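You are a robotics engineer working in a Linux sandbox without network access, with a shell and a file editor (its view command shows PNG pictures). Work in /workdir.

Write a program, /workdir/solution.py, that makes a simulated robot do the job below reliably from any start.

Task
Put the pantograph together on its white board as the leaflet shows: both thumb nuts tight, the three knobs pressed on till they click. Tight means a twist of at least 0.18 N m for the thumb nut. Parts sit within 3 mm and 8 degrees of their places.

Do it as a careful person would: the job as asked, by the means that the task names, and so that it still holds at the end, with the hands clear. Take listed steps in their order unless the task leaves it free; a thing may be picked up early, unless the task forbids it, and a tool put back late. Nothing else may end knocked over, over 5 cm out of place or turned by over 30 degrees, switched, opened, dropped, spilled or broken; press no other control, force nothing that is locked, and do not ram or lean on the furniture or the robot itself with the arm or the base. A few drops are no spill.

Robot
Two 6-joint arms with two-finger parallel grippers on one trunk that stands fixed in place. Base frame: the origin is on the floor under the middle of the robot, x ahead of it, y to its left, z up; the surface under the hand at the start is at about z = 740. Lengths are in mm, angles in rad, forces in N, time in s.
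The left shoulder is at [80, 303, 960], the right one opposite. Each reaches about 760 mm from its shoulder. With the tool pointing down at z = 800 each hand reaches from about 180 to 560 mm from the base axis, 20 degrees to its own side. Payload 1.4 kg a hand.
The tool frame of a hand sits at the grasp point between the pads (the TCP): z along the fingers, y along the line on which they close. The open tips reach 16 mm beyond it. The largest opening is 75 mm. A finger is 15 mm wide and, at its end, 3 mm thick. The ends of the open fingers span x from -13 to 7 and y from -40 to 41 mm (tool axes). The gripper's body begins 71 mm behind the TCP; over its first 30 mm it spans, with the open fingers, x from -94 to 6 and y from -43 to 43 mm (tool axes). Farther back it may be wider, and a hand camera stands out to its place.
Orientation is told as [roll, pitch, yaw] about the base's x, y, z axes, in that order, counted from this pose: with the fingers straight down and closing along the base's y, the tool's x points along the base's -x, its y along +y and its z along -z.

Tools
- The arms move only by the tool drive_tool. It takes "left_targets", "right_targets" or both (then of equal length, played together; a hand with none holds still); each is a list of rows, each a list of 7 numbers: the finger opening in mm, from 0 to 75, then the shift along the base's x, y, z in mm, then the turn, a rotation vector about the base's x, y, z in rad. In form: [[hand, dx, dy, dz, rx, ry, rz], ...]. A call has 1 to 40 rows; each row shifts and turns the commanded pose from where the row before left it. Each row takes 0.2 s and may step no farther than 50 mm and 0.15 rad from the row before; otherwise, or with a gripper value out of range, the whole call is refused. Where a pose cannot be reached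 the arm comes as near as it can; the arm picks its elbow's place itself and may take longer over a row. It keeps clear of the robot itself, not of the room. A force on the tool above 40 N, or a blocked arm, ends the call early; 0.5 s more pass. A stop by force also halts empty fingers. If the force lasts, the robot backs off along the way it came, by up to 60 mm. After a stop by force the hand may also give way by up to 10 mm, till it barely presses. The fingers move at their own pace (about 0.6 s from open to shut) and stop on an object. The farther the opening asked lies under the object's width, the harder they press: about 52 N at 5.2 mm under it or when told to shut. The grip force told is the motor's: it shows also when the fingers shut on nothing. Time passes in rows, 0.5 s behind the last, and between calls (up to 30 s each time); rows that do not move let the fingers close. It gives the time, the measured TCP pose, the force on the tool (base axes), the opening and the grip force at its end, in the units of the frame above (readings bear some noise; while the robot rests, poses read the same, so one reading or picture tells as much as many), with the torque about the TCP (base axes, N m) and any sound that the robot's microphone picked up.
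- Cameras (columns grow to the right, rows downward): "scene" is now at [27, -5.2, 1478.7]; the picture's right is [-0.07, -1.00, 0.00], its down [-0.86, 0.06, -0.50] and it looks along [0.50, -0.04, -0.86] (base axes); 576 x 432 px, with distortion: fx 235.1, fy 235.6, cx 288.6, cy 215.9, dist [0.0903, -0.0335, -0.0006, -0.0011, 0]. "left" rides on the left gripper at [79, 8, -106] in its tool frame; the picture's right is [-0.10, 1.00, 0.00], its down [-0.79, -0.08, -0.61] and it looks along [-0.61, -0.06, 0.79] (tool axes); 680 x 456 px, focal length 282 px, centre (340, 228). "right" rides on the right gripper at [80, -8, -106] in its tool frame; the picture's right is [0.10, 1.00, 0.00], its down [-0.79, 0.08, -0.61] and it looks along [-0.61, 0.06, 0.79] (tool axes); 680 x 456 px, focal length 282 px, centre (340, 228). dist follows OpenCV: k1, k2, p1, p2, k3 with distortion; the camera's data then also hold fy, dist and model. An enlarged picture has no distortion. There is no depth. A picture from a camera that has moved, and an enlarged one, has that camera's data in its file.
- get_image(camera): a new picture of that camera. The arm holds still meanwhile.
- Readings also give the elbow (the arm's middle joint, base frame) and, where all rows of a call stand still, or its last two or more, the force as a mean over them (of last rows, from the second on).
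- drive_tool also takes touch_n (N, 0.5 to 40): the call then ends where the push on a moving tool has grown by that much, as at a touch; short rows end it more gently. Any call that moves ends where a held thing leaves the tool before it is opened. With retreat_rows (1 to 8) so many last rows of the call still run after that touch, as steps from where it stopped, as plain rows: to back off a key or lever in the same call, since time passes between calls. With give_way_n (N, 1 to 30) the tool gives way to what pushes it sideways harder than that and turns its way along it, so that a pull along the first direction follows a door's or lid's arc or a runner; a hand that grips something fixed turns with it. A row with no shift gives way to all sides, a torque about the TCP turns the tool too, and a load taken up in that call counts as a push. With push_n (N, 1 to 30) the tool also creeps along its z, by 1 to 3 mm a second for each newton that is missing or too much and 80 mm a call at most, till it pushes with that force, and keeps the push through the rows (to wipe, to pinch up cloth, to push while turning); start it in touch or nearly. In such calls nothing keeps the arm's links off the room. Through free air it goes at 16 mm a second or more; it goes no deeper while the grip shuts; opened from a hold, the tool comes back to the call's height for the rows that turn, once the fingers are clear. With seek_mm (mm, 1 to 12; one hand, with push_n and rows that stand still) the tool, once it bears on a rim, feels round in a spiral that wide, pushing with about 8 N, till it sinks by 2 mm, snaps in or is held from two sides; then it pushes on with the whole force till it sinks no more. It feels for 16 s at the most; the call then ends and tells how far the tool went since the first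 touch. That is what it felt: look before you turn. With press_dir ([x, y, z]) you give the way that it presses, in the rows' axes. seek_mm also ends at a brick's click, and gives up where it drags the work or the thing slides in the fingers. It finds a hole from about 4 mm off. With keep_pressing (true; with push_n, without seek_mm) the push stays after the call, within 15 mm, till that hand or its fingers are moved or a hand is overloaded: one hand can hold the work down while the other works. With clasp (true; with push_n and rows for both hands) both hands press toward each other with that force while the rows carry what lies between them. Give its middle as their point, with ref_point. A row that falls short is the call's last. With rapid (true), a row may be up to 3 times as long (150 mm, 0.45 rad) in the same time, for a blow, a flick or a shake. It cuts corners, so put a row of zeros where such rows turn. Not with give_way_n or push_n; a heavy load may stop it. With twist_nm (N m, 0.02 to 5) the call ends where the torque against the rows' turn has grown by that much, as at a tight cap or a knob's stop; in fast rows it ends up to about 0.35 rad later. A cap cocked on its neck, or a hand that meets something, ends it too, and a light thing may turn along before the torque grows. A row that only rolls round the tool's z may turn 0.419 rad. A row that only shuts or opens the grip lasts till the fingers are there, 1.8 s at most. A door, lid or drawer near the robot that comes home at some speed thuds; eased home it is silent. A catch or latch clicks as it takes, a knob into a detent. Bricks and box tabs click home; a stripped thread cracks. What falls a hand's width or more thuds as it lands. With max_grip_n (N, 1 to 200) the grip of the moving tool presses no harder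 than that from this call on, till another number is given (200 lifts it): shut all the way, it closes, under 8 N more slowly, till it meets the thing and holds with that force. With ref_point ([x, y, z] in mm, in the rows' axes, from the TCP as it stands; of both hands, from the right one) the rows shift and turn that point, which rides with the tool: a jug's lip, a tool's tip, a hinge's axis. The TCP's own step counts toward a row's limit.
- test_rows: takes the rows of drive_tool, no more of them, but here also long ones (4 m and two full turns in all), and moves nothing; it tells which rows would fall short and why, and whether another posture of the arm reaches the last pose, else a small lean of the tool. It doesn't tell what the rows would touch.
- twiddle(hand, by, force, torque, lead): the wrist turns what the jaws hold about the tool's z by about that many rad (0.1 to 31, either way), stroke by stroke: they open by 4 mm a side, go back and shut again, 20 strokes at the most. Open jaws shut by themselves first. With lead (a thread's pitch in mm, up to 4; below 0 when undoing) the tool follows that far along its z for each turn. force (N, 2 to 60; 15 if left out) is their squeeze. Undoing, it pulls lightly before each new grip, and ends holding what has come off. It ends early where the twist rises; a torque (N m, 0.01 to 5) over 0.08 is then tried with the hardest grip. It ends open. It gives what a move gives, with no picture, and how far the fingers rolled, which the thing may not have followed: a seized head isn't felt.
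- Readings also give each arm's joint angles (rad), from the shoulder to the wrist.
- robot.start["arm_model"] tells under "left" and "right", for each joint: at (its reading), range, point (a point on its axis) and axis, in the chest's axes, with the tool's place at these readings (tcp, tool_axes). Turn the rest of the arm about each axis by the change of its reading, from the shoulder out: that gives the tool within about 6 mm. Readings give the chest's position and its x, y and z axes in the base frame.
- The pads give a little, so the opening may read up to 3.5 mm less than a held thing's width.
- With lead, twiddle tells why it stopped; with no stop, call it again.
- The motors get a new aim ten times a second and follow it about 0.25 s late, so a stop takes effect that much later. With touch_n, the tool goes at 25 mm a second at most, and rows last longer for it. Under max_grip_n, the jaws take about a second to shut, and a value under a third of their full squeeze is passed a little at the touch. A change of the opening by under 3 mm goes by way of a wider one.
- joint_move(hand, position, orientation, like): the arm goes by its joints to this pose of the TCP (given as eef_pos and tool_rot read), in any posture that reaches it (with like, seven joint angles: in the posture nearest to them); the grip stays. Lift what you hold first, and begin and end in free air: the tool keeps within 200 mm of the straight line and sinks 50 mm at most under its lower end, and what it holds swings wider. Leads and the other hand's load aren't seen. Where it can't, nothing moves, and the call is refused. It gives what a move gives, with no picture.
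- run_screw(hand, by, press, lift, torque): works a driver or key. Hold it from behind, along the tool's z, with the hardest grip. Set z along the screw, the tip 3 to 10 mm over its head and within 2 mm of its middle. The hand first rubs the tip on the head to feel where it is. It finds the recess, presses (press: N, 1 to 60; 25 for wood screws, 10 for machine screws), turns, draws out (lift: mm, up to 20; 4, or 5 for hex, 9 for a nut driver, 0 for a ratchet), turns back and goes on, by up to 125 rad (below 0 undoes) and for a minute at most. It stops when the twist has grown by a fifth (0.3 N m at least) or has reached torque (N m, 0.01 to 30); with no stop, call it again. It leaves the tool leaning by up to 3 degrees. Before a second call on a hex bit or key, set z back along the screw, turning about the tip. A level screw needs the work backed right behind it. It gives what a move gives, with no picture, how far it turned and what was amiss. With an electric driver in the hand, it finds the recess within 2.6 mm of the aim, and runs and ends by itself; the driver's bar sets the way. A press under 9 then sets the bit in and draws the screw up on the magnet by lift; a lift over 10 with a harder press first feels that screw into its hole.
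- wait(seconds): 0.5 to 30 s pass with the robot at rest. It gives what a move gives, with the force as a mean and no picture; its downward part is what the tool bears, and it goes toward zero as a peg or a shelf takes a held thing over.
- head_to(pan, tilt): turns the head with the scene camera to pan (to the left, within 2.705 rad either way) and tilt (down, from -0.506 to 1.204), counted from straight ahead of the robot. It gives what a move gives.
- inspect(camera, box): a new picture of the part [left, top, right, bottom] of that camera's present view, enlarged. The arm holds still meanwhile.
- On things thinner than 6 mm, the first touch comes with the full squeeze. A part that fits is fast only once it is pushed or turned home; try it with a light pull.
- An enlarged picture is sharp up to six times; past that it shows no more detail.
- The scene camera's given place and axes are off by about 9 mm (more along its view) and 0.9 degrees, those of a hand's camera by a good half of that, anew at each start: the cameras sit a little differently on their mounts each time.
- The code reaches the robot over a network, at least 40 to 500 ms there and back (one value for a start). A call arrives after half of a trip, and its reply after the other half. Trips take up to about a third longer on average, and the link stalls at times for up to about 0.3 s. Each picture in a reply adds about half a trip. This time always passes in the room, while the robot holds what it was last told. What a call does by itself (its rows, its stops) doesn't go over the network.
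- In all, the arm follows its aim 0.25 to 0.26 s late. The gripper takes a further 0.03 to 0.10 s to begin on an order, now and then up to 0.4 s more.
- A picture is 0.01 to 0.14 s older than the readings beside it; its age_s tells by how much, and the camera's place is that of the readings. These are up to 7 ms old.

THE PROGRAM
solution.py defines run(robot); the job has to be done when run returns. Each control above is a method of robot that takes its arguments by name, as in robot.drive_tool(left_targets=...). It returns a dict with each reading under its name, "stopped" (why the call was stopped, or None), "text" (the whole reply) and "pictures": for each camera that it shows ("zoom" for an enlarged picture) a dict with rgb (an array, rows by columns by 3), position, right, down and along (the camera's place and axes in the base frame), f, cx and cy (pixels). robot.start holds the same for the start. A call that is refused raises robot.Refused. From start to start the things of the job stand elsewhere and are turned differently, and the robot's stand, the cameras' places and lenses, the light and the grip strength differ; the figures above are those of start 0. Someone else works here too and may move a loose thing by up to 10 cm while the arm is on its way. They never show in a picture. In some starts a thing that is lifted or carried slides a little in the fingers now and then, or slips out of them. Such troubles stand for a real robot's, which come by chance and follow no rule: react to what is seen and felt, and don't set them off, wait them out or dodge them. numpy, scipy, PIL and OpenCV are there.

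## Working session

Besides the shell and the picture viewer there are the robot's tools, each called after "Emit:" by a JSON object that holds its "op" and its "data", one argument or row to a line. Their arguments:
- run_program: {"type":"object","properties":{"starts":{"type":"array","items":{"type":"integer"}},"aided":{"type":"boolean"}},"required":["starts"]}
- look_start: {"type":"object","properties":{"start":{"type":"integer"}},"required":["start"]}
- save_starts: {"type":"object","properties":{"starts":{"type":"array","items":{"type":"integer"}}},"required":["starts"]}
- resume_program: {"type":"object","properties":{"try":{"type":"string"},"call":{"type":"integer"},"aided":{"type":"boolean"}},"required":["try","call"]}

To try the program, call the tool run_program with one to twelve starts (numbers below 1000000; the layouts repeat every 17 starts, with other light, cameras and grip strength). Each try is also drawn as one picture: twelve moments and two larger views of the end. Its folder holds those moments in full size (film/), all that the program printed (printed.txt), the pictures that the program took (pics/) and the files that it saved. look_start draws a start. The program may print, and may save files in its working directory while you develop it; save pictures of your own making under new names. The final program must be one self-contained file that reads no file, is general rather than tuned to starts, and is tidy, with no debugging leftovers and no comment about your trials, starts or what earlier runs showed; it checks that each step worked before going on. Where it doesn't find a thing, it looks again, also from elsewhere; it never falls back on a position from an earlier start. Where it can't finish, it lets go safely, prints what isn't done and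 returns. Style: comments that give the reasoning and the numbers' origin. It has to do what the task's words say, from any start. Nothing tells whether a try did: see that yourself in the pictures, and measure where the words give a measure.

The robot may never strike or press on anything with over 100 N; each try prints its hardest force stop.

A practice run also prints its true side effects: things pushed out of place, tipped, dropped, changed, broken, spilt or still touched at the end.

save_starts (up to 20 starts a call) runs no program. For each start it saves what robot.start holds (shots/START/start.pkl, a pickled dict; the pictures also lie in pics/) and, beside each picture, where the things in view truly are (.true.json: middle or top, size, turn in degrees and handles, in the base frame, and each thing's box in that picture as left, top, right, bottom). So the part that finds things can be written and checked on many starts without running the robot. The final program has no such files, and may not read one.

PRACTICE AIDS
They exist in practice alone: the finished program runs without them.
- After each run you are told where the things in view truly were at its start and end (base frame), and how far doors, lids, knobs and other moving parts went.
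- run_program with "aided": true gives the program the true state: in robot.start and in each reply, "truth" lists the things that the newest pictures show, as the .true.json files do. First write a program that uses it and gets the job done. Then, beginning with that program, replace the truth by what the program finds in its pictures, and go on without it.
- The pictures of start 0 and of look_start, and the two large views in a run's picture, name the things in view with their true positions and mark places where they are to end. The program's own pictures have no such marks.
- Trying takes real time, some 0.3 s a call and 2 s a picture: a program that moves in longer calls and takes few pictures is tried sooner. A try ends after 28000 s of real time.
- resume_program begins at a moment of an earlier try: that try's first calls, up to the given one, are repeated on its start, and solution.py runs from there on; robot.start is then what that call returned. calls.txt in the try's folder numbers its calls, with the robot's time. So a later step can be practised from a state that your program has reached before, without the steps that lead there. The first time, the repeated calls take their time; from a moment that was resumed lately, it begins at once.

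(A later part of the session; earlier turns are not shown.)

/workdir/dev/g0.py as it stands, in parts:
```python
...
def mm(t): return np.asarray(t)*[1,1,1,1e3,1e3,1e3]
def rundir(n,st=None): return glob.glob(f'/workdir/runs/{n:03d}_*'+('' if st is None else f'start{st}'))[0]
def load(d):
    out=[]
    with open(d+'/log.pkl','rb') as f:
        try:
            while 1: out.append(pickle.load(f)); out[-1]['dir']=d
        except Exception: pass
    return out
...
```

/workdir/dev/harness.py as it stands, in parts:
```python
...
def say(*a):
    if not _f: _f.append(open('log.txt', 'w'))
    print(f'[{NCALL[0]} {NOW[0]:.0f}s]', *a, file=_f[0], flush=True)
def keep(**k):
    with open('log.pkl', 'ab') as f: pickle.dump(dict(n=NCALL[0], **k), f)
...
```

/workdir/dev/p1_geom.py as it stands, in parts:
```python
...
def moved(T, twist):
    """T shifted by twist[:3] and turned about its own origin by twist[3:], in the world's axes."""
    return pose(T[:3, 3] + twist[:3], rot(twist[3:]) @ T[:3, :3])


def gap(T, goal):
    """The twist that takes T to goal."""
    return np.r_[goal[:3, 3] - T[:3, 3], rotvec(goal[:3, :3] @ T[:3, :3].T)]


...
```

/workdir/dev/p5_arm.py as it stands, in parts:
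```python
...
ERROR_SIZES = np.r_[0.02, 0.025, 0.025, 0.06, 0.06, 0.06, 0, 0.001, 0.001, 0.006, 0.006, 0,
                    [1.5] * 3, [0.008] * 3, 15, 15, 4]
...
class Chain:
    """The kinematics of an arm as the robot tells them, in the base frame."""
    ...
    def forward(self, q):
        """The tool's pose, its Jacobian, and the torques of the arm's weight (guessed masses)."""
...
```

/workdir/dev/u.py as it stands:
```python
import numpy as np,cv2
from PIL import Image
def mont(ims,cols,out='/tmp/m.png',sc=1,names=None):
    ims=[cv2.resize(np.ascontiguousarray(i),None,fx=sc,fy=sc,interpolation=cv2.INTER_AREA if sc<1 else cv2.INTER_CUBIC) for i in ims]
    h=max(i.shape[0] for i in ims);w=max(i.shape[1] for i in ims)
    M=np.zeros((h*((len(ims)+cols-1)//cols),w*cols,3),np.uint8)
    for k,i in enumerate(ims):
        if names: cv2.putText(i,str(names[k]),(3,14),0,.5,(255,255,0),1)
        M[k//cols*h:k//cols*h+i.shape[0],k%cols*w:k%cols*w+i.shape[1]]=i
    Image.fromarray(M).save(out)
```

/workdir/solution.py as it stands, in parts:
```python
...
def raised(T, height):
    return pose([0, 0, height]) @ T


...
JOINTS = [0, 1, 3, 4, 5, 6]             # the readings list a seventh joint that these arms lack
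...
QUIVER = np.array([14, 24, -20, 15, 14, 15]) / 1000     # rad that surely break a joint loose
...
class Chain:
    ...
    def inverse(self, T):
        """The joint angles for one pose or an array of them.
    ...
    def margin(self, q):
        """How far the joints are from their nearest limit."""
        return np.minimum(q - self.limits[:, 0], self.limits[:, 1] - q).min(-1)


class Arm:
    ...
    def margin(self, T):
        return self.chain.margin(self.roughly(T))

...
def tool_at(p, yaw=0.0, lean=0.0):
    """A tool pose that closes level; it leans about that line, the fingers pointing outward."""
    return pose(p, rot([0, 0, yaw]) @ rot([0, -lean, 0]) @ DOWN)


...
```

```bash
cd /workdir/dev; cat ../runs/009*/log.txt; cat > a.py <<'E'
from g0 import *
np.set_printoptions(formatter={'float':lambda x:f'{x:4.1f}'})
for stn in(0,17):
  L=load(rundir(9,stn)); st=L[0]['start']; D=[e for e in L if e['what']=='d']
  for s in('left','right'):
    c=Chain(st,s); print(stn,s,D[0]['aim'][s],c.forward(D[0]['aim'][s])[2])
    for j in(0,1,2,3): print('  J',j+1,' '.join(str(int(round((e['aim'][s]-e['q'][s])[j]*1e3))) for e in D if e['v']=='ramp'))
    for v in dict.fromkeys(e['v'] for e in D):
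        if v in('go','ramp'): continue
        E=np.array([mm(gap(c.forward(e['aim'][s])[0],c.forward(e['q'][s])[0])) for e in D if e['v']==v]); print('  ',v.ljust(9),E.mean(0),E.std(0,ddof=1))
E
python3 a.py
```

```text
[0 0s] {'left': array([-0.1,  0.5,  1.7,  1. ,  1.6, -0.1]), 'right': array([-0.2,  1.2,  0.4,  1.6,  1.6, -0.2])}
[37 34s] STOP stopped in row 1 (right hand): the arm was blocked; the commanded pose is now the measured one
[104 309s] real 237.35799360275269 cpu 0.9398523209999999
[0 0s] {'left': array([-0.1,  0.5,  1.7,  1. ,  1.6, -0.1]), 'right': array([-0.2,  1.2,  0.4,  1.6,  1.6, -0.2])}
[104 348s] real 263.0082538127899 cpu 0.936552719
0 left [-0.1  0.5  1.7  1.0  1.6 -0.1] [ 0.0  8.5  4.9  0.1 -0.0  0.0]
  J 1 7 6 3 5 5 7 4 6 8 4 6 5 7 5 3 1 2 0 0 -2 -4 -6 -8 -5 -3 -3 -5 -4 -2 -4 -6 -5 -7 -5 -6 -8 -8 -8 -6 -5 -3 -5 -5 -3 -1 0 2 0 2 -5 -3 -1 -2 0
  J 2 9 5 1 -3 -7 -11 -15 -17 -17 -18 -22 -19 -19 -15 -11 -7 -3 -1 3 7 11 10 12 9 8 8 5 6 10 10 12 10 10 11 8 12 16 12 8 5 1 -1 0 2 -1 -1 -2 -1 -3 -3 -2 -1 -1 -4
  J 3 -6 -3 0 3 6 9 10 8 9 7 10 9 11 8 3 0 -3 -6 -9 -12 -12 -11 -12 -12 -10 -8 -5 -5 -8 -9 -10 -8 -8 -9 -8 -11 -13 -10 -7 -4 -2 -6 -9 -11 -8 -5 -4 -6 -3 -5 -5 -6 -6 -3
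  J 4 -9 -5 -5 -3 -1 -1 1 3 4 4 8 6 8 6 6 4 2 0 1 -1 -3 -3 -5 -4 -4 -6 -8 -8 -8 -7 -9 -4 -6 -3 -5 -5 -7 -5 -5 -3 -1 1 2 2 4 1 3 3 5 -5 -2 -3 1 3
   1x1x12    [-3.9 -0.6  1.3 11.0  6.4  1.7] [ 0.8  0.7  1.0  1.8  3.4  1.4]
   2x1x16    [-4.5 -0.2  1.3 12.9  9.0  0.6] [ 0.8  0.6  0.6  1.5  1.6  0.9]
   3x1x24    [-3.9 -0.3  2.1 11.0  7.5 -2.6] [ 0.9  0.5  0.8  1.5  4.4  2.4]
   1.5x2x12  [-3.2 -0.0  1.5  9.6  7.7 -6.5] [ 1.0  0.6  0.7  1.3  3.8  1.9]
   1.5x3x11  [-3.2 -0.2  1.6  9.4  7.7 -7.5] [ 0.8  0.4  1.3  1.9  3.7  2.3]
   slow      [-0.3 -0.5  6.2 11.5 -10.0 -9.8] [ 0.5  0.8  1.3  3.8  1.3  6.4]
   fast      [-0.4  0.1  5.2 13.4 -10.3 -7.9] [ 0.7  1.3  1.0  3.6  0.8  6.4]
0 right [-0.2  1.2  0.4  1.6  1.6 -0.2] [ 0.0 12.7  5.1  0.1 -0.0 -0.0]
  J 1 3 5 5 7 4 4 4 6 5 5 5 6 8 4 4 2 1 -2 -1 -3 -3 -5 -5 -7 -8 -4 -5 -7 -7 -4 -4 -6 -4 -6 -5 -9 -11 -9 -8 -6 -6 -6 -2 -2 -2 0 -1 -4 -2 -2 2 0 -1 -1
  J 2 45 41 31 17 22 13 7 10 11 12 12 25 28 39 41 51 53 46 47 42 34 26 30 27 27 5 18 20 36 16 13 12 7 11 13 -7 -40 1 -1 -1 2 5 13 12 12 10 4 7 3 1 -2 -2 -1 7
  J 3 -75 -58 -46 -57 -47 -55 -48 -54 -63 -55 -57 -84 -92 -89 -87 -81 -84 -72 -73 -65 -51 -36 -36 -41 -40 -40 -65 -65 -57 -104 -132 -131 -118 -120 -159 -161 -162 -162 -182 -181 -185 -190 -208 -184 -211 -203 -195 -200 -197 -193 -184 -188 -185 -200
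  J 4 250 252 248 238 249 244 244 241 248 256 238 230 227 233 230 238 236 243 243 251 259 266 264 269 265 244 249 245 261 285 292 290 279 275 305 325 280 303 303 305 304 306 315 308 313 314 312 309 313 309 308 308 307 312
   1x1x12    [35.9 -7.4 -42.1 -44.8 -125.0  2.0] [ 1.9  0.8  5.0  2.9  9.4  1.2]
   2x1x16    [35.0 -7.8 -42.0 -43.2 -126.5  3.8] [ 1.7  1.0  4.2  3.7 10.7  2.4]
   3x1x24    [34.6 -7.8 -42.1 -44.5 -126.0  7.8] [ 1.6  0.9  4.5  2.5 10.1  2.6]
   1.5x2x12  [35.5 -8.2 -40.7 -45.6 -132.3 10.3] [ 1.9  0.6  3.9  2.8 10.9  2.5]
   1.5x3x11  [36.2 -7.9 -41.3 -45.9 -134.0 10.3] [ 1.4  0.4  3.7  2.9  8.4  1.9]
   slow      [36.3 -7.7 -44.8 -42.8 -125.3 13.9] [ 1.4  2.0  3.8  6.1  8.5  4.9]
   fast      [38.5 -7.5 -38.5 -42.3 -139.1  8.9] [ 1.3  1.7  2.9  2.9  6.9  6.7]
17 left [-0.1  0.5  1.7  1.0  1.6 -0.1] [ 0.0  8.5  4.9  0.1 -0.0 -0.0]
  J 1 2 4 3 5 5 3 5 4 4 4 5 7 5 3 1 -1 -1 -1 -3 -4 -6 -4 -3 -5 -7 -5 -5 -6 -6 -6 -6 -5 -7 -9 -11 -8 -10 -8 -7 -5 -7 -5 -3 -3 -4 -4 -2 -2 0 -1 -1 -2 -4 -4
  J 2 16 12 8 4 0 -4 -8 -12 -10 -9 -10 -12 -11 -8 -4 0 4 8 12 14 13 10 14 12 11 10 12 11 11 10 14 11 15 21 23 26 28 24 20 16 14 10 6 2 1 4 3 3 2 5 5 1 0 2
  J 3 -17 -14 -9 -4 -1 2 5 4 4 3 -1 2 4 1 -2 -5 -8 -11 -14 -12 -10 -11 -12 -15 -13 -9 -11 -12 -11 -7 -10 -12 -15 -18 -21 -20 -23 -20 -17 -14 -11 -10 -7 -9 -6 -10 -11 -11 -8 -12 -12 -9 -8 -7
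  J 4 -4 -2 -3 -1 2 1 3 7 5 7 11 8 6 4 2 0 4 2 0 -2 -4 -1 -5 -2 -4 -4 -6 -3 -5 -7 -5 -4 -6 -10 -10 -8 -9 -7 -6 -4 -2 -2 0 0 0 2 4 5 3 3 -5 -5 -6 -2
   1x1x12    [-5.6 -0.9  2.1 10.4  9.3  4.3] [ 0.7  0.6  0.8  1.1  3.6  1.3]
   2x1x16    [-5.7 -0.1  2.5 11.0 10.1  1.2] [ 0.7  0.6  0.3  1.6  2.3  1.9]
   3x1x24    [-5.4  0.1  3.0 10.5  9.3 -2.0] [ 0.7  0.4  0.4  1.3  1.2  2.1]
   1.5x2x12  [-5.3  0.2  1.8  7.5 10.7 -3.2] [ 1.1  0.4  1.0  1.3  4.0  2.5]
   1.5x3x11  [-4.7  0.1  1.8  7.6  8.9 -5.0] [ 0.8  0.5  0.7  1.6  3.5  2.9]
   slow      [-2.2  0.0  6.5 10.6 -6.9 -9.2] [ 0.6  0.8  1.1  3.7  2.5  6.7]
   fast      [-2.4  1.0  5.3 11.1 -7.5 -6.7] [ 0.5  1.3  0.4  4.1  1.5  7.1]
17 right [-0.2  1.2  0.4  1.6  1.6 -0.2] [ 0.0 12.7  5.1  0.1 -0.0  0.0]
  J 1 -3 -1 -1 -1 1 3 3 4 4 4 4 5 5 3 1 -1 -1 0 -4 -4 -4 -6 -6 -8 -7 -2 -2 -4 -6 -6 -7 -9 -7 -9 -9 -11 -10 -10 -8 -7 -7 -7 -5 -3 -1 -1 1 -4 -3 -3 -1 -1 -1 -2
  J 2 37 19 10 6 14 9 12 11 12 15 18 18 15 21 27 40 21 30 39 40 35 44 40 26 25 19 17 13 -3 14 12 15 15 -30 -20 -9 -2 -4 -12 -9 -2 1 7 12 6 4 5 5 2 2 5 -1 4 2
  J 3 -48 -40 -40 -48 -69 -54 -65 -60 -62 -65 -70 -73 -68 -73 -83 -82 -62 -78 -54 -56 -62 -72 -58 -55 -67 -82 -106 -125 -90 -117 -146 -161 -173 -167 -176 -182 -194 -189 -179 -187 -198 -200 -211 -192 -194 -211 -206 -212 -205 -199 -201 -194 -205 -185
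  J 4 277 262 258 252 254 245 246 244 244 241 241 240 240 238 240 246 246 248 259 257 245 260 260 279 281 284 299 299 276 288 304 303 315 306 308 309 314 316 313 317 319 319 326 321 322 325 324 328 324 323 323 323 325 319
   1x1x12    [37.3 -8.1 -45.8 -43.3 -129.6 -3.0] [ 1.8  1.0  5.4  3.8 11.1  1.8]
   2x1x16    [36.9 -8.3 -44.7 -42.7 -130.0  0.6] [ 2.3  1.1  5.1  3.0 11.2  1.5]
   3x1x24    [37.5 -8.8 -40.9 -44.0 -138.0  2.4] [ 1.7  0.4  4.4  2.5  9.2  1.9]
   1.5x2x12  [37.4 -8.2 -40.8 -41.1 -139.7  6.3] [ 1.4  0.6  4.4  1.9 10.0  2.7]
   1.5x3x11  [35.9 -8.4 -44.6 -40.8 -133.3  6.0] [ 0.7  0.5  1.2  1.3  2.7  1.9]
   slow      [37.2 -8.2 -41.8 -39.5 -139.9  8.9] [ 0.9  1.4  2.6  4.6  5.1  6.0]
   fast      [37.9 -8.2 -39.6 -38.2 -144.0  5.7] [ 0.9  1.4  2.0  1.6  4.7  6.7]
```

```bash
cd /workdir/dev; cat > e6.py <<'E'
def run(robot):
    s='left'; C=Chain(robot.start,s); qq=lambda r:np.array(r[s+'_joint angles'])[JOINTS]
    cmd=[C.forward(qq(robot.start))[0]]; rng=np.random.default_rng(0)
    def play(P,**tag):
        rows=[]
        for q in P:
            assert C.margin(q)>0,q
            T=C.forward(q)[0]; rows.append([75.]+gap(cmd[0],T).tolist()); cmd[0]=T
        r=robot.drive_tool(left_targets=rows); keep(what='d',q=qq(r),aim=P[-1],F=r['left_wrist_force'],M=r['left_moment'],text=r['text'],**tag)
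    y=robot.start['left_eef_pos'][1]
    PO=[(520,.33),(520,.55)] if abs(y-354.8)<2 else [(620,.72),(440,0)]
    def dith(A,h,n): return [A*QUIVER*(-1)**k*(1-k/(n-1)) for k in range(n) for _ in range(h)]
    for po in PO:
        r,l=po; Q=C.inverse(tool_at([60+r,380,850 if l else 820],0.15,l)); say(Q*100)
        play(np.linspace(C.inverse(cmd[0]),Q,25),v='go',po=po)
        for k in [0]*3+list(range(0,12))+list(range(12,-10,-1))+[-10]*3:
            play([Q+k*np.array([2,-4,3,2,2,2])*1e-3],v='ramp',k=k,po=po)
        V={'1x1x12':dith(1,1,12),'2x1x16':dith(2,1,16),'1.5x3x11':dith(1.5,3,11),'slow':None}
        for v,D in V.items():
            for i in range(6):
                o=rng.uniform(-1,1,6)*.03
                if D is None:
                    T=C.forward(Q)[0]; W=[C.inverse(raised(T,z)) for z in np.linspace(25,0,18)]
                    P=[W[0]+o/2]+[W[0]+o]*3+[W[0]]*2+W
                else: P=[Q+o]*3+[Q]+[Q+d for d in D]
                play(P,v=v,po=po); play([Q],v=v+' hold',po=po)
E
cat p[1-7]_*.py e6.py harness.py > ../solution.py
```

```text
(no output)
```

Emit:
{"op": "run_program", "data": {
  "starts": [0,3],
  "aided": true
}}

```text
start 0: the program ran to its end; ended at 373 s after 178 calls; force stops 0; side effects: none; picture: runs/010_start0/film.png
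truly, at the start (base frame, mm): threaded foot middle [333.0, -417.0, 765.0], turned -76.0 degrees; threaded foot middle [484.0, -352.0, 765.0], turned 39.0 degrees; pivot foot middle [342.0, -471.0, 765.0], turned 64.0 degrees; pivot foot middle [449.0, -406.0, 765.0], turned 64.0 degrees; long bar middle [509.0, 238.0, 756.0], turned 10.0 degrees; short bar middle [500.0, 289.0, 756.0], turned 10.0 degrees; long bar middle [492.0, 340.0, 756.0], turned 10.0 degrees; short bar middle [483.0, 392.0, 756.0], turned 10.0 degrees; lead holder middle [574.0, -387.0, 782.0], turned -99.0 degrees; ring weight middle [302.0, -356.0, 745.0], turned 57.0 degrees; thumb nut middle [681.0, -420.0, 748.0], turned 154.0 degrees; thumb nut middle [410.0, -461.0, 748.0], turned 54.0 degrees; pivot knob middle [292.0, -287.0, 749.0], turned -11.0 degrees; pivot knob middle [401.0, -357.0, 749.0], turned 10.0 degrees; anchor knob middle [393.0, -406.0, 749.0], turned -72.0 degrees; bar rest middle [496.0, 315.0, 746.0], turned -80.0 degrees
truly, at the end (base frame, mm): threaded foot middle [333.0, -417.0, 765.0], turned -76.0 degrees; threaded foot middle [484.0, -352.0, 765.0], turned 39.0 degrees; pivot foot middle [342.0, -471.0, 765.0], turned 64.0 degrees; pivot foot middle [449.0, -406.0, 765.0], turned 64.0 degrees; long bar middle [509.0, 238.0, 756.0], turned 10.0 degrees; short bar middle [500.0, 289.0, 756.0], turned 10.0 degrees; long bar middle [492.0, 340.0, 756.0], turned 10.0 degrees; short bar middle [483.0, 392.0, 756.0], turned 10.0 degrees; lead holder middle [574.0, -387.0, 782.0], turned -99.0 degrees; ring weight middle [302.0, -356.0, 745.0], turned 57.0 degrees; thumb nut middle [681.0, -420.0, 748.0], turned 154.0 degrees; thumb nut middle [410.0, -461.0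, 748.0], turned 54.0 degrees; pivot knob middle [292.0, -287.0, 749.0], turned -11.0 degrees; pivot knob middle [401.0, -357.0, 749.0], turned 10.0 degrees; anchor knob middle [393.0, -406.0, 749.0], turned -72.0 degrees; bar rest middle [496.0, 315.0, 746.0], turned -80.0 degrees

start 3: the program ran to its end; ended at 370 s after 178 calls; force stops 0; side effects: none; picture: runs/010_start3/film.png
truly, at the start (base frame, mm): threaded foot middle [513.0, -259.0, 765.0], turned -37.0 degrees; threaded foot middle [380.0, -435.0, 765.0], turned 84.0 degrees; pivot foot middle [385.0, -292.0, 765.0], turned -107.0 degrees; pivot foot middle [269.0, -304.0, 765.0], turned 35.0 degrees; long bar middle [333.0, 272.0, 756.0], turned -11.0 degrees; short bar middle [343.0, 323.0, 756.0], turned -11.0 degrees; long bar middle [353.0, 375.0, 756.0], turned -11.0 degrees; short bar middle [363.0, 426.0, 756.0], turned -11.0 degrees; lead holder middle [295.0, -377.0, 782.0], turned -90.0 degrees; ring weight middle [477.0, -469.0, 745.0], turned -62.0 degrees; thumb nut middle [318.0, -272.0, 748.0], turned -93.0 degrees; thumb nut middle [626.0, -231.0, 748.0], turned 67.0 degrees; pivot knob middle [374.0, -343.0, 749.0], turned -69.0 degrees; pivot knob middle [241.0, -362.0, 749.0], turned -71.0 degrees; anchor knob middle [449.0, -375.0, 749.0], turned -17.0 degrees; holder block middle [295.0, -377.0, 762.0], turned -90.0 degrees
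truly, at the end (base frame, mm): threaded foot middle [513.0, -259.0, 765.0], turned -37.0 degrees; threaded foot middle [380.0, -435.0, 765.0], turned 84.0 degrees; pivot foot middle [385.0, -292.0, 765.0], turned -107.0 degrees; pivot foot middle [269.0, -304.0, 765.0], turned 35.0 degrees; long bar middle [333.0, 272.0, 756.0], turned -11.0 degrees; short bar middle [343.0, 323.0, 756.0], turned -11.0 degrees; long bar middle [353.0, 375.0, 756.0], turned -11.0 degrees; short bar middle [363.0, 426.0, 756.0], turned -11.0 degrees; lead holder middle [295.0, -377.0, 782.0], turned -90.0 degrees; ring weight middle [477.0, -469.0, 745.0], turned -62.0 degrees; thumb nut middle [318.0, -272.0, 748.0], turned -93.0 degrees; thumb nut middle [626.0, -231.0, 748.0], turned 67.0 degrees; pivot knob middle [374.0, -343.0, 749.0], turned -69.0 degrees; pivot knob middle [241.0, -362.0, 749.0], turned -71.0 degrees; anchor knob middle [449.0, -375.0, 749.0], turned -17.0 degrees; bar rest middle [348.0, 349.0, 746.0], turned -101.0 degrees
```

```bash
cd /workdir/dev; cat ../runs/010*/log.txt; cat > a.py <<'E'
from g0 import *
np.set_printoptions(formatter={'float':lambda x:f'{x:4.1f}'})
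for stn in(0,3):
  L=load(rundir(10,stn)); st=L[0]['start']; DD=[e for e in L if e['what']=='d']; c=Chain(st,'left')
  for po in dict.fromkeys(e['po'] for e in DD):
    D=[e for e in DD if e['po']==po]; print(stn,po,D[0]['aim'],c.forward(D[0]['aim'])[2])
    for j in(1,2): 
        print('  J',j+1,' '.join(str(int(round((e['aim']-e['q'])[j]*1e3))) for e in D if e['v']=='ramp'))
        print('  t',j+1,' '.join(str(int(round(-(c.forward(e['q'])[1].T@np.r_[np.array(e['F'])/1e3,e['M']])[j]/80*1e3))) for e in D if e['v']=='ramp'))
    for v in dict.fromkeys(e['v'] for e in D):
        if v in('go','ramp'): continue
        E=np.array([mm(gap(c.forward(e['aim'])[0],c.forward(e['q'])[0])) for e in D if e['v']==v]); print('  ',v.ljust(14),E.mean(0)[:3],E.std(0,ddof=1)[:3],E[:,2])
E
python3 a.py
```

```text
[0 0s] [-15.3  97.3  90.6  93.3 157.   -0.3]
[89 186s] [-15.3  73.9 138.3  46.9 156.9  -0.3]
[178 373s] real 261.6385815143585 cpu 0.795042069
[0 0s] [-12.5 105.4  87.9  48.8 158.7   1.9]
[89 185s] [-17.7 100.3  97.5 116.4 157.1  -2.7]
[178 370s] real 258.9182906150818 cpu 0.7796093510000001
0 (520, 0.33) [-0.2  1.0  0.9  0.9  1.6 -0.0] [ 0.0 12.5  5.6  0.6 -0.0  0.0]
  J 2 3 3 3 3 -1 -5 -11 -15 -16 -20 -22 -21 -21 -23 -27 -17 -13 -9 -5 -1 3 7 5 6 10 7 6 8 12 14 13 13 9 13 10 10 12 16 16 16
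  t 2 -8 -3 -3 -6 -2 -5 8 3 11 4 8 7 -2 4 -4 11 -8 -5 -6 -1 -3 -1 -8 10 -8 -4 -4 -2 7 3 -5 -5 -10 -7 -3 -7 5 -5 -2 5
  J 3 14 16 16 16 21 24 21 10 1 4 7 7 8 9 12 8 4 6 13 10 7 4 5 9 6 8 10 9 6 3 -2 -1 4 1 2 1 -1 -5 -5 -5
  t 3 -14 -8 -8 -9 -5 -4 10 8 17 4 11 11 7 6 2 15 -6 -1 -9 -4 -9 -6 -13 5 -10 -10 -10 -8 4 3 -9 -8 -14 -9 -8 -10 4 -7 -6 -1
   1x1x12         [-0.6 -0.7 -1.3] [ 1.0  0.4  4.2] [-5.7 -5.8 -1.2 -2.0  3.2  4.0]
   1x1x12 hold    [-0.5 -1.0 -1.3] [ 1.0  0.8  4.2] [-5.7 -5.8 -1.2 -2.0  3.2  4.0]
   2x1x16         [-1.0 -1.3 -1.9] [ 1.4  0.4  2.2] [-3.3 -4.0  0.4 -3.7  1.3 -1.8]
   2x1x16 hold    [-0.9 -1.7 -2.0] [ 1.4  0.4  2.3] [-3.3 -4.0  0.4 -3.7  1.3 -2.8]
   1.5x3x11       [-1.2 -1.7 -4.3] [ 0.5  0.4  2.1] [-3.6 -5.7 -3.8 -2.6 -7.8 -2.5]
   1.5x3x11 hold  [-1.2 -1.7 -4.3] [ 0.5  0.4  2.1] [-3.6 -5.7 -3.8 -2.6 -7.8 -2.5]
   slow           [ 0.1 -1.8 -4.0] [ 0.9  2.2  3.6] [-0.5 -3.9 -2.0 -1.3 -6.7 -9.8]
   slow hold      [ 0.1 -1.9 -4.0] [ 0.9  1.8  3.6] [-0.5 -3.9 -2.0 -1.3 -6.7 -9.8]
0 (520, 0.55) [-0.2  0.7  1.4  0.5  1.6 -0.0] [ 0.0 11.3  5.7  0.9  0.0  0.0]
  J 2 -29 -29 -27 -27 -28 -26 -20 -19 -23 -23 -26 -26 -27 -24 -22 -23 -17 -15 -11 -7 -3 1 3 7 10 10 11 15 13 9 11 10 9 6 3 1 5 8 8 8
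  t 2 1 8 -2 7 1 7 0 1 -1 -2 -5 1 -3 6 1 8 3 5 -7 -2 -1 -10 -3 3 -3 4 0 -2 -2 0 -6 -6 -6 2 4 -8 -2 -2 3 2
  J 3 -6 -6 -6 -6 -7 -9 -13 -17 -14 -14 -13 -10 -7 -9 -13 -12 -15 -20 -23 -24 -24 -23 -23 -22 -23 -26 -26 -29 -32 -31 -33 -30 -27 -24 -19 -18 -21 -24 -24 -24
  t 3 8 14 3 11 8 11 6 5 1 4 0 9 1 15 5 12 8 6 -6 -3 -9 -15 -8 -4 -9 -3 -5 -6 -7 -7 -11 -10 -8 -4 -3 -15 0 -8 0 -4
   1x1x12         [-0.0 -2.2 -8.5] [ 0.6  0.3  1.8] [-11.7 -9.0 -8.3 -8.0 -7.8 -6.5]
   1x1x12 hold    [ 0.0 -2.2 -8.4] [ 0.6  0.4  1.8] [-11.7 -8.0 -8.3 -8.0 -7.8 -6.5]
   2x1x16         [-0.9 -1.1 -8.3] [ 0.5  0.8  1.0] [-9.2 -8.9 -7.0 -8.6 -9.2 -7.1]
   2x1x16 hold    [-0.8 -1.1 -8.5] [ 0.6  0.8  0.8] [-9.2 -8.9 -8.0 -8.4 -9.2 -7.1]
   1.5x3x11       [-1.1 -0.1 -8.5] [ 1.2  0.4  2.1] [-8.1 -10.4 -9.3 -5.1 -7.5 -10.5]
   1.5x3x11 hold  [-1.0 -0.1 -8.4] [ 1.1  0.4  2.0] [-8.1 -10.4 -8.6 -5.1 -7.5 -10.5]
   slow           [ 2.7 -0.2  1.0] [ 1.1  0.9  1.7] [-1.9  0.6  2.6  2.0  2.4  0.5]
   slow hold      [ 2.6 -0.2  0.9] [ 1.1  0.9  1.5] [-1.9  0.6  1.6  2.0  2.4  0.5]
3 (620, 0.72) [-0.1  1.1  0.9  0.5  1.6  0.0] [ 0.0 13.3  6.1  1.1 -0.0 -0.0]
  J 2 14 14 14 14 10 6 2 -2 -4 -10 -12 -18 -15 -12 -16 -19 -13 -9 -7 -1 1 5 9 12 14 11 12 16 20 10 8 11 8 12 14 11 6 7 7 7
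  t 2 3 -5 -11 -3 -7 3 0 7 9 -10 -2 6 5 4 -5 -10 -9 -4 -1 2 11 -5 0 -9 -4 4 10 -8 -1 -4 -5 -7 -5 5 -4 0 -3 -1 -7 -3
  J 3 -8 -8 -8 -8 -5 0 0 3 4 -7 -4 -1 -7 -14 -11 -7 -4 1 11 8 5 2 -1 -3 -6 -2 -5 -11 -14 -8 1 -2 7 4 1 2 7 6 6 6
  t 3 -6 -9 -13 -7 -11 1 -3 6 17 -10 3 7 15 11 -3 -11 -9 0 -10 7 8 -5 -3 -13 -8 0 15 -11 -1 -8 -15 -10 -10 -1 -8 -6 -9 -8 -10 -7
   1x1x12         [-1.8  0.3 -5.1] [ 1.6  0.6  4.4] [-12.7 -8.1 -3.1 -2.8 -0.9 -3.1]
   1x1x12 hold    [-1.7  0.1 -5.3] [ 1.7  0.5  4.4] [-12.7 -8.1 -4.3 -2.8 -0.6 -3.1]
   2x1x16         [-1.0  0.2 -3.3] [ 1.3  0.5  5.0] [ 3.6 -9.4  1.7 -5.0 -6.8 -3.9]
   2x1x16 hold    [-1.0  0.2 -3.3] [ 1.3  0.5  5.0] [ 3.6 -9.4  1.7 -5.0 -6.8 -3.9]
   1.5x3x11       [-0.1  0.1 -0.4] [ 0.8  0.2  2.6] [-0.2  0.4 -2.2  3.4 -4.2  0.5]
   1.5x3x11 hold  [-0.1  0.1 -0.4] [ 0.8  0.2  2.6] [-0.2  0.4 -2.5  3.4 -4.2  0.5]
   slow           [ 0.5 -0.9  3.1] [ 0.7  1.4  3.0] [-0.8  1.0  7.6  3.4  1.9  5.1]
   slow hold      [ 0.5 -1.0  3.1] [ 0.7  1.4  3.0] [-0.8  1.0  7.6  3.4  1.9  5.1]
3 (440, 0) [-0.2  1.0  1.0  1.2  1.6 -0.0] [ 0.0 12.1  5.1  0.1 -0.0 -0.0]
  J 2 -13 -11 -11 -11 -15 -19 -21 -17 -15 -12 -13 -8 -10 -14 -18 -17 -15 -9 -5 -1 1 7 9 10 7 11 15 15 9 13 17 17 19 18 15 12 11 12 10 10
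  t 2 -1 -2 4 -3 0 7 4 7 4 3 1 3 5 3 4 2 -1 6 4 -2 -6 1 -8 -3 -5 1 1 -2 -1 -10 -6 2 -3 -8 -10 -4 3 -8 -7 -3
  J 3 -16 -16 -16 -16 -13 -10 -7 -6 -8 -16 -18 -20 -14 -11 -8 -7 -10 -14 -17 -22 -18 -19 -22 -11 -7 -9 -12 -15 -14 -17 -20 -18 -21 -24 -22 -19 -15 -17 -13 -13
  t 3 3 0 2 -1 2 10 13 13 8 8 5 7 13 10 10 7 -1 9 7 -2 -7 -2 -14 -12 -10 -1 -8 -11 -7 -14 -12 1 -6 -9 -13 -7 -5 -13 -10 -7
   1x1x12         [-0.8 -0.9 -4.0] [ 1.7  0.6  2.5] [-7.4 -3.4 -1.2 -6.8 -2.7 -2.8]
   1x1x12 hold    [-0.8 -0.9 -4.0] [ 1.7  0.6  2.5] [-7.4 -3.4 -1.2 -6.8 -2.7 -2.8]
   2x1x16         [-1.5 -1.2 -3.3] [ 0.8  0.6  1.7] [-5.7 -2.8 -2.1 -4.2 -3.9 -1.1]
   2x1x16 hold    [-1.4 -1.2 -3.3] [ 0.7  0.6  1.6] [-5.7 -2.8 -2.2 -4.2 -3.9 -1.1]
   1.5x3x11       [-1.2 -1.2 -2.7] [ 0.3  0.6  2.0] [-1.9 -0.5 -5.8 -4.1 -2.8 -0.8]
   1.5x3x11 hold  [-1.1 -1.2 -2.6] [ 0.3  0.6  2.1] [-1.9 -0.1 -5.8 -4.1 -2.8 -0.8]
   slow           [-0.1 -1.7  0.6] [ 0.9  1.1  0.9] [ 0.3  1.7 -0.4  1.0 -0.5  1.5]
   slow hold      [-0.0 -1.5  0.6] [ 0.9  1.2  1.0] [ 0.3  1.7 -0.4  1.0 -0.6  1.5]
```

```bash
cd /workdir/dev; sed -n '41,43p' ../runs/010_start0/calls.txt | cut -c1-400; cat > a.py <<'E'
from g0 import *
np.set_printoptions(formatter={'float':lambda x:f'{x:4.1f}'})
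for stn in(0,3):
  L=load(rundir(10,stn)); st=L[0]['start']; DD=[e for e in L if e['what']=='d']; CC=[e for e in L if e['what']=='call']; c=Chain(st,'left')
  print(set(l[:60] for e in DD for l in e['text'].split('\n') if not l.startswith(('t:','left_','right_','chest','head','left joints'))))
  for a,b in[(9,9),(1,3),(0,2),(0,3),(1,2)]:
    cmd=c.forward(np.array(st['left_joint angles'])[JOINTS])[0]; R={}
    for e,d in zip(CC,DD):
        for row in e['args']['left_targets']: cmd=moved(cmd,np.r_[np.round(row[1:4],a),np.round(row[4:],b)])
        R.setdefault((d['po'],d['v']),[]).append(mm(gap(cmd,c.forward(d['q'])[0])))
    print(a,b,np.mean([np.std(v,0) for k,v in R.items() if 'hold' in k[1]],0))
    if a==9 and stn==0:
        for k,v in R.items():
            if 'hold' in k[1] and k[0][1]<.4: print(k,*np.array(v).T[[2,4]])
  t=[e['r']['t'] for e in CC]; print([round(t[i]-t[i-1]-.2*len(CC[i]['args']['left_targets']),1) for i in range(30,89)])
E
python3 a.py
```

```text
41 36.9 s drive_tool
42 40.7 s drive_tool
43 41.5 s drive_tool
set()
9 9 [ 0.8  0.7  2.1  1.9  3.7  2.0]
((520, 0.33), '1x1x12 hold') [-5.7 -5.8 -1.2 -2.0  3.2  4.0] [ 8.0 10.1  1.9  3.7 -4.2 -2.5]
((520, 0.33), '2x1x16 hold') [-3.3 -4.0  0.4 -3.7  1.3 -2.8] [ 9.4  9.5  0.8  3.7 -5.5  2.5]
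((520, 0.33), '1.5x3x11 hold') [-3.6 -5.7 -3.8 -2.6 -7.8 -2.5] [ 2.9  7.1  7.8  2.7  7.8 -2.2]
((520, 0.33), 'slow hold') [-0.5 -3.9 -2.0 -1.3 -6.7 -9.8] [-5.3  0.3 -3.2 -5.1  3.3  4.4]
1 3 [ 0.8  0.7  2.1  2.0  4.2  2.4]
0 2 [ 1.3  2.2  5.0  8.2 11.8 13.0]
0 3 [ 1.3  2.2  5.0  2.0  4.2  2.4]
1 2 [ 0.8  0.7  2.1  8.2 11.8 13.0]
[0.6, 0.6, 0.6, 0.5, 0.6, 0.6, 0.6, 0.6, 0.6, 0.5, 0.6, 0.6, 0.6, 0.6, 0.5, 0.6, 0.6, 0.6, 0.6, 0.6, 0.6, 0.6, 0.6, 0.6, 0.5, 0.6, 0.7, 0.6, 0.6, 0.6, 0.5, 0.6, 0.6, 0.6, 0.6, 0.6, 0.6, 0.6, 0.5, 0.6, 0.6, 0.6, 0.6, 0.6, 0.6, 0.6, 0.6, 0.6, 0.5, 0.6, 0.6, 0.6, 0.6, 0.6, 0.6, 0.6, 0.6, 0.6, 0.5]
set()
9 9 [ 0.9  0.6  2.5  2.2  4.3  1.9]
1 3 [ 0.9  0.6  2.6  3.1  4.4  2.1]
0 2 [ 1.2  1.1  5.3  6.8 17.6  3.9]
0 3 [ 1.2  1.1  5.3  3.1  4.4  2.1]
1 2 [ 0.9  0.6  2.6  6.8 17.6  3.9]
[0.5, 0.7, 0.5, 0.6, 0.6, 0.5, 0.6, 0.6, 0.5, 0.6, 0.6, 0.5, 0.6, 0.6, 0.5, 0.6, 0.5, 0.6, 0.6, 0.7, 0.6, 0.6, 0.5, 0.6, 0.6, 0.6, 0.5, 0.6, 0.6, 0.5, 0.6, 0.6, 0.5, 0.6, 0.6, 0.5, 0.6, 0.6, 0.5, 0.6, 0.6, 0.5, 0.6, 0.6, 0.6, 0.6, 0.5, 0.6, 0.6, 0.6, 0.5, 0.6, 0.6, 0.5, 0.6, 0.6, 0.5, 0.6, 0.6]
```

```bash
cd /workdir/dev; cat > a.py <<'E'
from g0 import *
np.set_printoptions(formatter={'float':lambda x:f'{x:4.1f}'})
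for stn in(0,3):
  L=load(rundir(10,stn)); st=L[0]['start']; DD=[e for e in L if e['what']=='d']; c=Chain(st,'left'); R={}
  for d in DD:
    T,J,_=c.forward(d['aim']); m=gap(T,c.forward(d['q'])[0]); m=m-J[:,1]*m[2]/J[2,1]
    R.setdefault((d['po'],d['v']),[]).append(np.r_[m[:2],(d['q']-d['aim'])*1e3])
  for k,v in R.items():
    if 'hold' in k[1]: print(k,np.array(v)[:,0],np.mean(v,0)[2:],np.std(v,0,ddof=1))
E
python3 a.py
```

```text
((520, 0.33), '1x1x12 hold') [ 0.1 -0.5 -0.6  0.8  0.2 -1.5] [ 2.2  0.5  3.6 -1.5  1.5  0.9] [ 0.8  0.8  1.6  6.8  7.1  5.5  2.2  1.0]
((520, 0.33), '2x1x16 hold') [-2.1 -1.6  0.1  0.1 -0.2  0.7] [ 3.5 -1.6 10.6 -5.8  2.4  1.4] [ 1.1  0.4  1.0  4.6  7.2  4.0  1.0  2.0]
((520, 0.33), '1.5x3x11 hold') [-0.4  0.1 -0.7 -0.9  0.0  0.4] [ 4.2 -1.1 18.8 -13.8  4.2  0.7] [ 0.5  0.5  1.0  4.3  4.4  4.9  1.5  2.3]
((520, 0.33), 'slow hold') [ 0.9  1.0  1.2  1.0  0.8  0.6] [ 5.5 -2.0 20.0 -19.8  5.9 -1.0] [ 0.2  1.8  3.3  2.2 11.7  8.9  2.0  2.5]
((520, 0.55), '1x1x12 hold') [ 2.1  2.2  0.9  2.2  1.4  2.1] [ 5.1 10.9 15.6 -25.1  3.4  1.6] [ 0.5  0.4  1.1  3.5  5.6  5.3  2.4  1.1]
((520, 0.55), '2x1x16 hold') [ 1.7  0.8 -0.2  1.4  1.7  0.6] [ 1.8 10.5 15.6 -22.1  0.0 -0.0] [ 0.7  0.8  1.6  2.5  2.0  3.2  0.8  0.5]
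((520, 0.55), '1.5x3x11 hold') [ 0.3 -0.8  0.7  1.2  1.3  2.0] [ 0.4  9.7 16.9 -23.4  0.5 -4.4] [ 1.0  0.4  1.6  4.0  7.7  5.3  2.7  1.8]
((520, 0.55), 'slow hold') [ 1.5  1.5  2.3  2.8  3.6  3.0] [ 2.1 -1.3  3.6 -15.4  2.0 -3.2] [ 0.9  0.9  1.7  2.3  2.7  3.9  4.0  5.6]
((620, 0.72), '1x1x12 hold') [-1.8 -2.0 -0.8 -0.5  0.2  0.2] [-0.4  4.5  8.1 -3.9  0.6  0.2] [ 0.9  0.4  1.4  4.8  6.1  1.8  3.7  2.0]
((620, 0.72), '2x1x16 hold') [-0.8 -0.5 -0.6  1.6 -1.2 -1.2] [-0.7  2.8  5.1 -2.7 -0.9  0.3] [ 1.1  0.5  1.1 10.2  9.2  3.8  2.0  1.8]
((620, 0.72), '1.5x3x11 hold') [-0.8 -0.8  0.3  0.0  0.2  1.0] [-1.2  1.0 -0.7  0.6 -3.9 -0.5] [ 0.7  0.2  0.5  3.4  8.3  6.4  2.0  1.3]
((620, 0.72), 'slow hold') [-0.2  0.1  0.1  0.3 -0.3 -0.0] [ 1.8 -4.7 -1.2  1.8  0.1 -1.3] [ 0.2  1.4  2.7  4.7  7.8  6.6  4.8  4.0]
((440, 0), '1x1x12 hold') [-0.1  1.2  0.5 -1.1  1.8  0.5] [ 1.5  2.2 12.6 -12.2  0.2  1.4] [ 1.0  0.6  1.6  3.1  7.3  3.7  1.3  1.5]
((440, 0), '2x1x16 hold') [ 0.1 -0.0 -1.1  0.6 -1.1 -0.3] [ 2.1 -0.8 15.4 -11.2  0.2  0.7] [ 0.7  0.6  1.1  4.9  5.7  2.7  1.3  1.5]
((440, 0), '1.5x3x11 hold') [-0.2 -0.8  0.6  0.0 -0.2 -1.3] [ 2.8 -2.5 15.4 -11.2  1.5 -0.3] [ 0.7  0.5  1.0  4.4  5.4  5.4  1.0  2.4]
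((440, 0), 'slow hold') [-0.7 -0.2 -1.1  0.3 -0.2  0.6] [ 5.5 -14.0 22.8 -17.4  6.0  0.9] [ 0.6  1.3  2.1  1.1  4.4  3.6  3.6  4.7]
```

```bash
cd /workdir/dev; cat > a.py <<'E'
from g0 import *
np.set_printoptions(formatter={'float':lambda x:f'{x:4.1f}'})
L=load(rundir(8))
for e in L:
    if e['what']=='fit': f=e
    if e['what']=='fit' and e['by']!='fix': print(e['n'],e['by'],round(e['support'],2),mm(gap(np.eye(4),e['T'])))
    if e['what']=='learn' and (e['side']=='right' or e['n']<45): print(e['n'],e['side'][0],round(f['support'],2),f['count'],mm(e['miss']),mm(np.sqrt(np.diag(e['cov'])))[[0,2,4]],e['local']*1e3,(e['errors']*ERROR_SIZES)[-3:])
E
python3 a.py
```

```text
6 <genexpr> 0.9 [492.7 30.6 -5.4 11.3  9.5 -15.6]
6 <genexpr> 0.54 [492.5 30.7 -5.3 14.5 -15.6 3125.5]
22 l 0.91 488 [-7.7 -3.5  7.2 10.1 49.3 14.5] [ 0.2  0.2  1.4] [ 0.0 -0.0 -0.0  0.1 -0.0  0.0] [ 5.9 -6.6  1.4]
24 l 0.92 517 [ 1.4  3.4  0.1  3.8  4.2  0.2] [ 0.2  0.2  1.3] [-0.8  0.2  0.1  0.2  0.5 -0.6] [10.3 -3.2  0.8]
27 l 0.94 402 [ 4.0 -1.1  1.0 -7.0 -2.1  0.5] [ 0.2  0.2  1.5] [ 0.1 -0.6 -0.7 -0.8 -1.6  0.3] [ 9.6 -0.4 -0.4]
29 l 0.92 343 [-0.5 -0.5  0.2 -1.9 -2.0  0.3] [ 0.2  0.2  1.3] [ 0.4 -0.2 -0.1 -0.1  0.3  0.8] [10.2  1.2 -0.1]
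31 l 1.0 276 [-0.3 -0.3  0.6  0.6 -5.4 -2.9] [ 0.2  0.2  1.5] [ 1.3 -0.7  0.1 -0.4  1.0 -1.9] [ 9.3  0.6  0.2]
33 l 0.95 378 [ 0.1  1.7 -0.0  2.8 -1.1  1.3] [ 0.2  0.2  1.3] [-1.2 -0.7  0.6  1.3  1.6 -0.8] [ 9.9  0.3 -0.2]
33 find_mount 0.95 [-0.5  2.3  2.5  3.9 -5.6 -1.4]
33 find_mount 0.93 [-0.5  2.3  2.8  3.0 -5.5 -1.8]
33 find_mount 0.89 [-0.4  2.3  2.3  2.2 -2.5 -1.9]
33 find_mount 0.95 [-0.5  2.3  2.6  3.8 -3.9 -2.3]
33 find_mount 0.96 [-0.5  2.2  2.6  1.0 -6.1 -4.2]
33 find_mount 0.91 [-0.6  2.3  2.9  2.2 -5.7 -1.5]
38 l 0.95 286 [ 0.8  1.0 -0.4  0.1 -3.1  2.0] [ 0.2  0.2  1.5] [-1.7  0.3  0.5 -1.5  1.4  0.1] [ 9.9  0.0 -0.9]
43 l 0.94 293 [-0.4 -0.1 -0.3 -0.8  0.1  0.5] [ 0.2  0.2  1.5] [-1.2  0.6  0.5 -1.1  0.5  0.9] [ 9.8  0.2 -0.6]
104 r 0.86 627 [-19.9 -12.4 14.7 71.5 -25.6 -90.5] [ 0.2  0.2  1.3] [-0.1 -0.0 -0.0 -0.0 -0.1  0.2] [-26.2 -19.2 -0.2]
106 r 0.92 431 [ 6.4  1.5  1.1 12.0 -13.9 -5.5] [ 0.2  0.2  1.4] [-1.4 -0.4 -0.5 -1.6  0.4  1.1] [-26.3 -14.3 -2.2]
109 r 0.9 289 [ 0.6  2.9  2.2  8.8  5.7 -1.6] [ 0.2  0.2  1.6] [-0.2 -1.5 -1.0  0.2 -2.5  0.7] [-25.5 -12.5 -4.4]
111 r 0.95 359 [-4.9 -0.5 -2.4 -1.4 -0.4  3.3] [ 0.2  0.2  1.3] [ 0.9  0.8  1.0  1.7  2.3 -1.6] [-24.0 -20.8  2.0]
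113 r 0.94 270 [-0.7 -4.7 -0.2 -5.7 -14.3  3.8] [ 0.2  0.2  1.3] [-1.2 -1.4  0.3  1.8 -0.4 -6.9] [-31.1 -16.0  6.1]
115 r 0.83 465 [-2.4 -1.3 -0.9 -7.0 -1.9  2.5] [ 0.2  0.2  1.2] [ 1.5 -0.2  0.7  4.4  3.0 -2.7] [-32.4 -16.5  5.2]
115 find_mount 0.89 [-3.6  1.9  8.1 -7.5 -7.3  0.5]
115 find_mount 0.95 [-3.5  1.9  7.8 -7.1 -6.8  3.2]
115 find_mount 0.74 [-3.4  1.8  7.5 -6.8 -6.4  1.3]
115 find_mount 0.96 [-3.5  1.9  8.1 -7.5 -6.2  0.9]
115 find_mount 0.94 [-3.5  1.9  7.7 -7.3 -7.3  1.6]
115 find_mount 0.88 [-3.5  1.8  8.1 -7.5 -9.3  0.7]
120 r 0.92 314 [ 1.2 -2.7 -1.5 -5.6 -0.8 -4.9] [ 0.2  0.2  1.4] [-3.3  2.0  1.1  0.3  3.4  0.7] [-31.3 -16.0  2.6]
125 r 0.93 317 [ 0.4  0.2 -0.1  1.3 -0.2 -0.7] [ 0.2  0.2  1.4] [-3.2  1.9  0.7 -0.8  2.0  0.8] [-31.1 -16.3  2.2]
127 r 0.92 318 [ 1.5 -0.1  1.1  0.4 -0.9  0.0] [ 0.2  0.2  1.4] [-4.6  0.4 -0.5 -1.4  1.6 -1.1] [-31.0 -16.4  1.0]
132 r 0.87 390 [-0.9 -1.6 -0.3 -2.2 -2.5  6.5] [ 0.2  0.2  1.2] [-0.5 -1.0  0.9  3.6 -1.3 -7.1] [-31.6 -16.4  2.6]
137 r 0.89 394 [-0.2 -0.4  4.4 11.7 -11.4  0.7] [ 0.2  0.2  1.2] [-1.1 -7.4 -0.9  5.8 -2.7 -7.5] [-31.9 -16.6  3.4]
139 r 0.89 386 [-0.8 -1.6 -4.2 -0.8  1.2 -0.9] [ 0.2  0.2  1.2] [-1.9 -1.4  0.6  4.1 -2.6 -6.7] [-32.7 -16.7  4.9]
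141 r 0.88 418 [-2.4 -1.6  0.8  0.0 -1.5 -3.2] [ 0.2  0.2  1.2] [-0.1 -2.5  0.8  6.8  1.3  2.1] [-35.0 -15.4  7.9]
146 r 0.89 401 [-0.7  1.1 -0.0  2.5 -4.7  0.3] [ 0.2  0.2  1.2] [ 2.1 -1.8 -0.1  3.6  2.0  3.3] [-36.7 -14.0 10.2]
148 r 0.91 331 [ 3.0  2.5  3.4  9.8 -16.4  1.2] [ 0.2  0.2  1.3] [ 3.0 -6.2 -3.7 -5.5  1.6  2.7] [-37.1 -13.3 10.7]
153 r 0.86 319 [ 1.3 -0.4 -0.8 -0.9 -0.4  5.7] [ 0.2  0.2  1.2] [-2.1  1.3  0.3 -1.8 -3.7 -6.0] [-37.6 -12.3 10.9]
158 r 0.88 317 [ 1.7 -0.4 -0.6 -1.8 -0.0 -1.5] [ 0.2  0.2  1.2] [-4.1  2.2  0.3 -3.2 -3.4 -6.2] [-38.0 -11.4 11.0]
160 r 0.88 312 [ 1.3  1.6  3.3  4.7 -0.6  0.6] [ 0.2  0.2  1.2] [-4.8 -1.3 -2.1 -4.0 -5.8 -5.3] [-38.4 -11.3 10.5]
162 r 0.87 363 [-1.8 -1.3 -3.2 -2.5 -2.9 -4.4] [ 0.2  0.3  2.1] [-0.6  3.0  2.6 -3.7  3.0  3.4] [-38.3 -10.7 10.1]
167 r 0.86 377 [ 0.0  0.7  0.3  1.6 -5.9  0.8] [ 0.2  0.3  2.1] [ 0.8  0.9  0.8 -3.2  3.1  3.6] [-38.0 -10.5  9.3]
169 r 0.85 363 [-0.8 -0.1 -1.2 -1.2  0.3  3.2] [ 0.2  0.3  2.1] [ 1.7  2.0  1.2 -2.5  3.1  1.2] [-37.8 -10.5  8.5]
```

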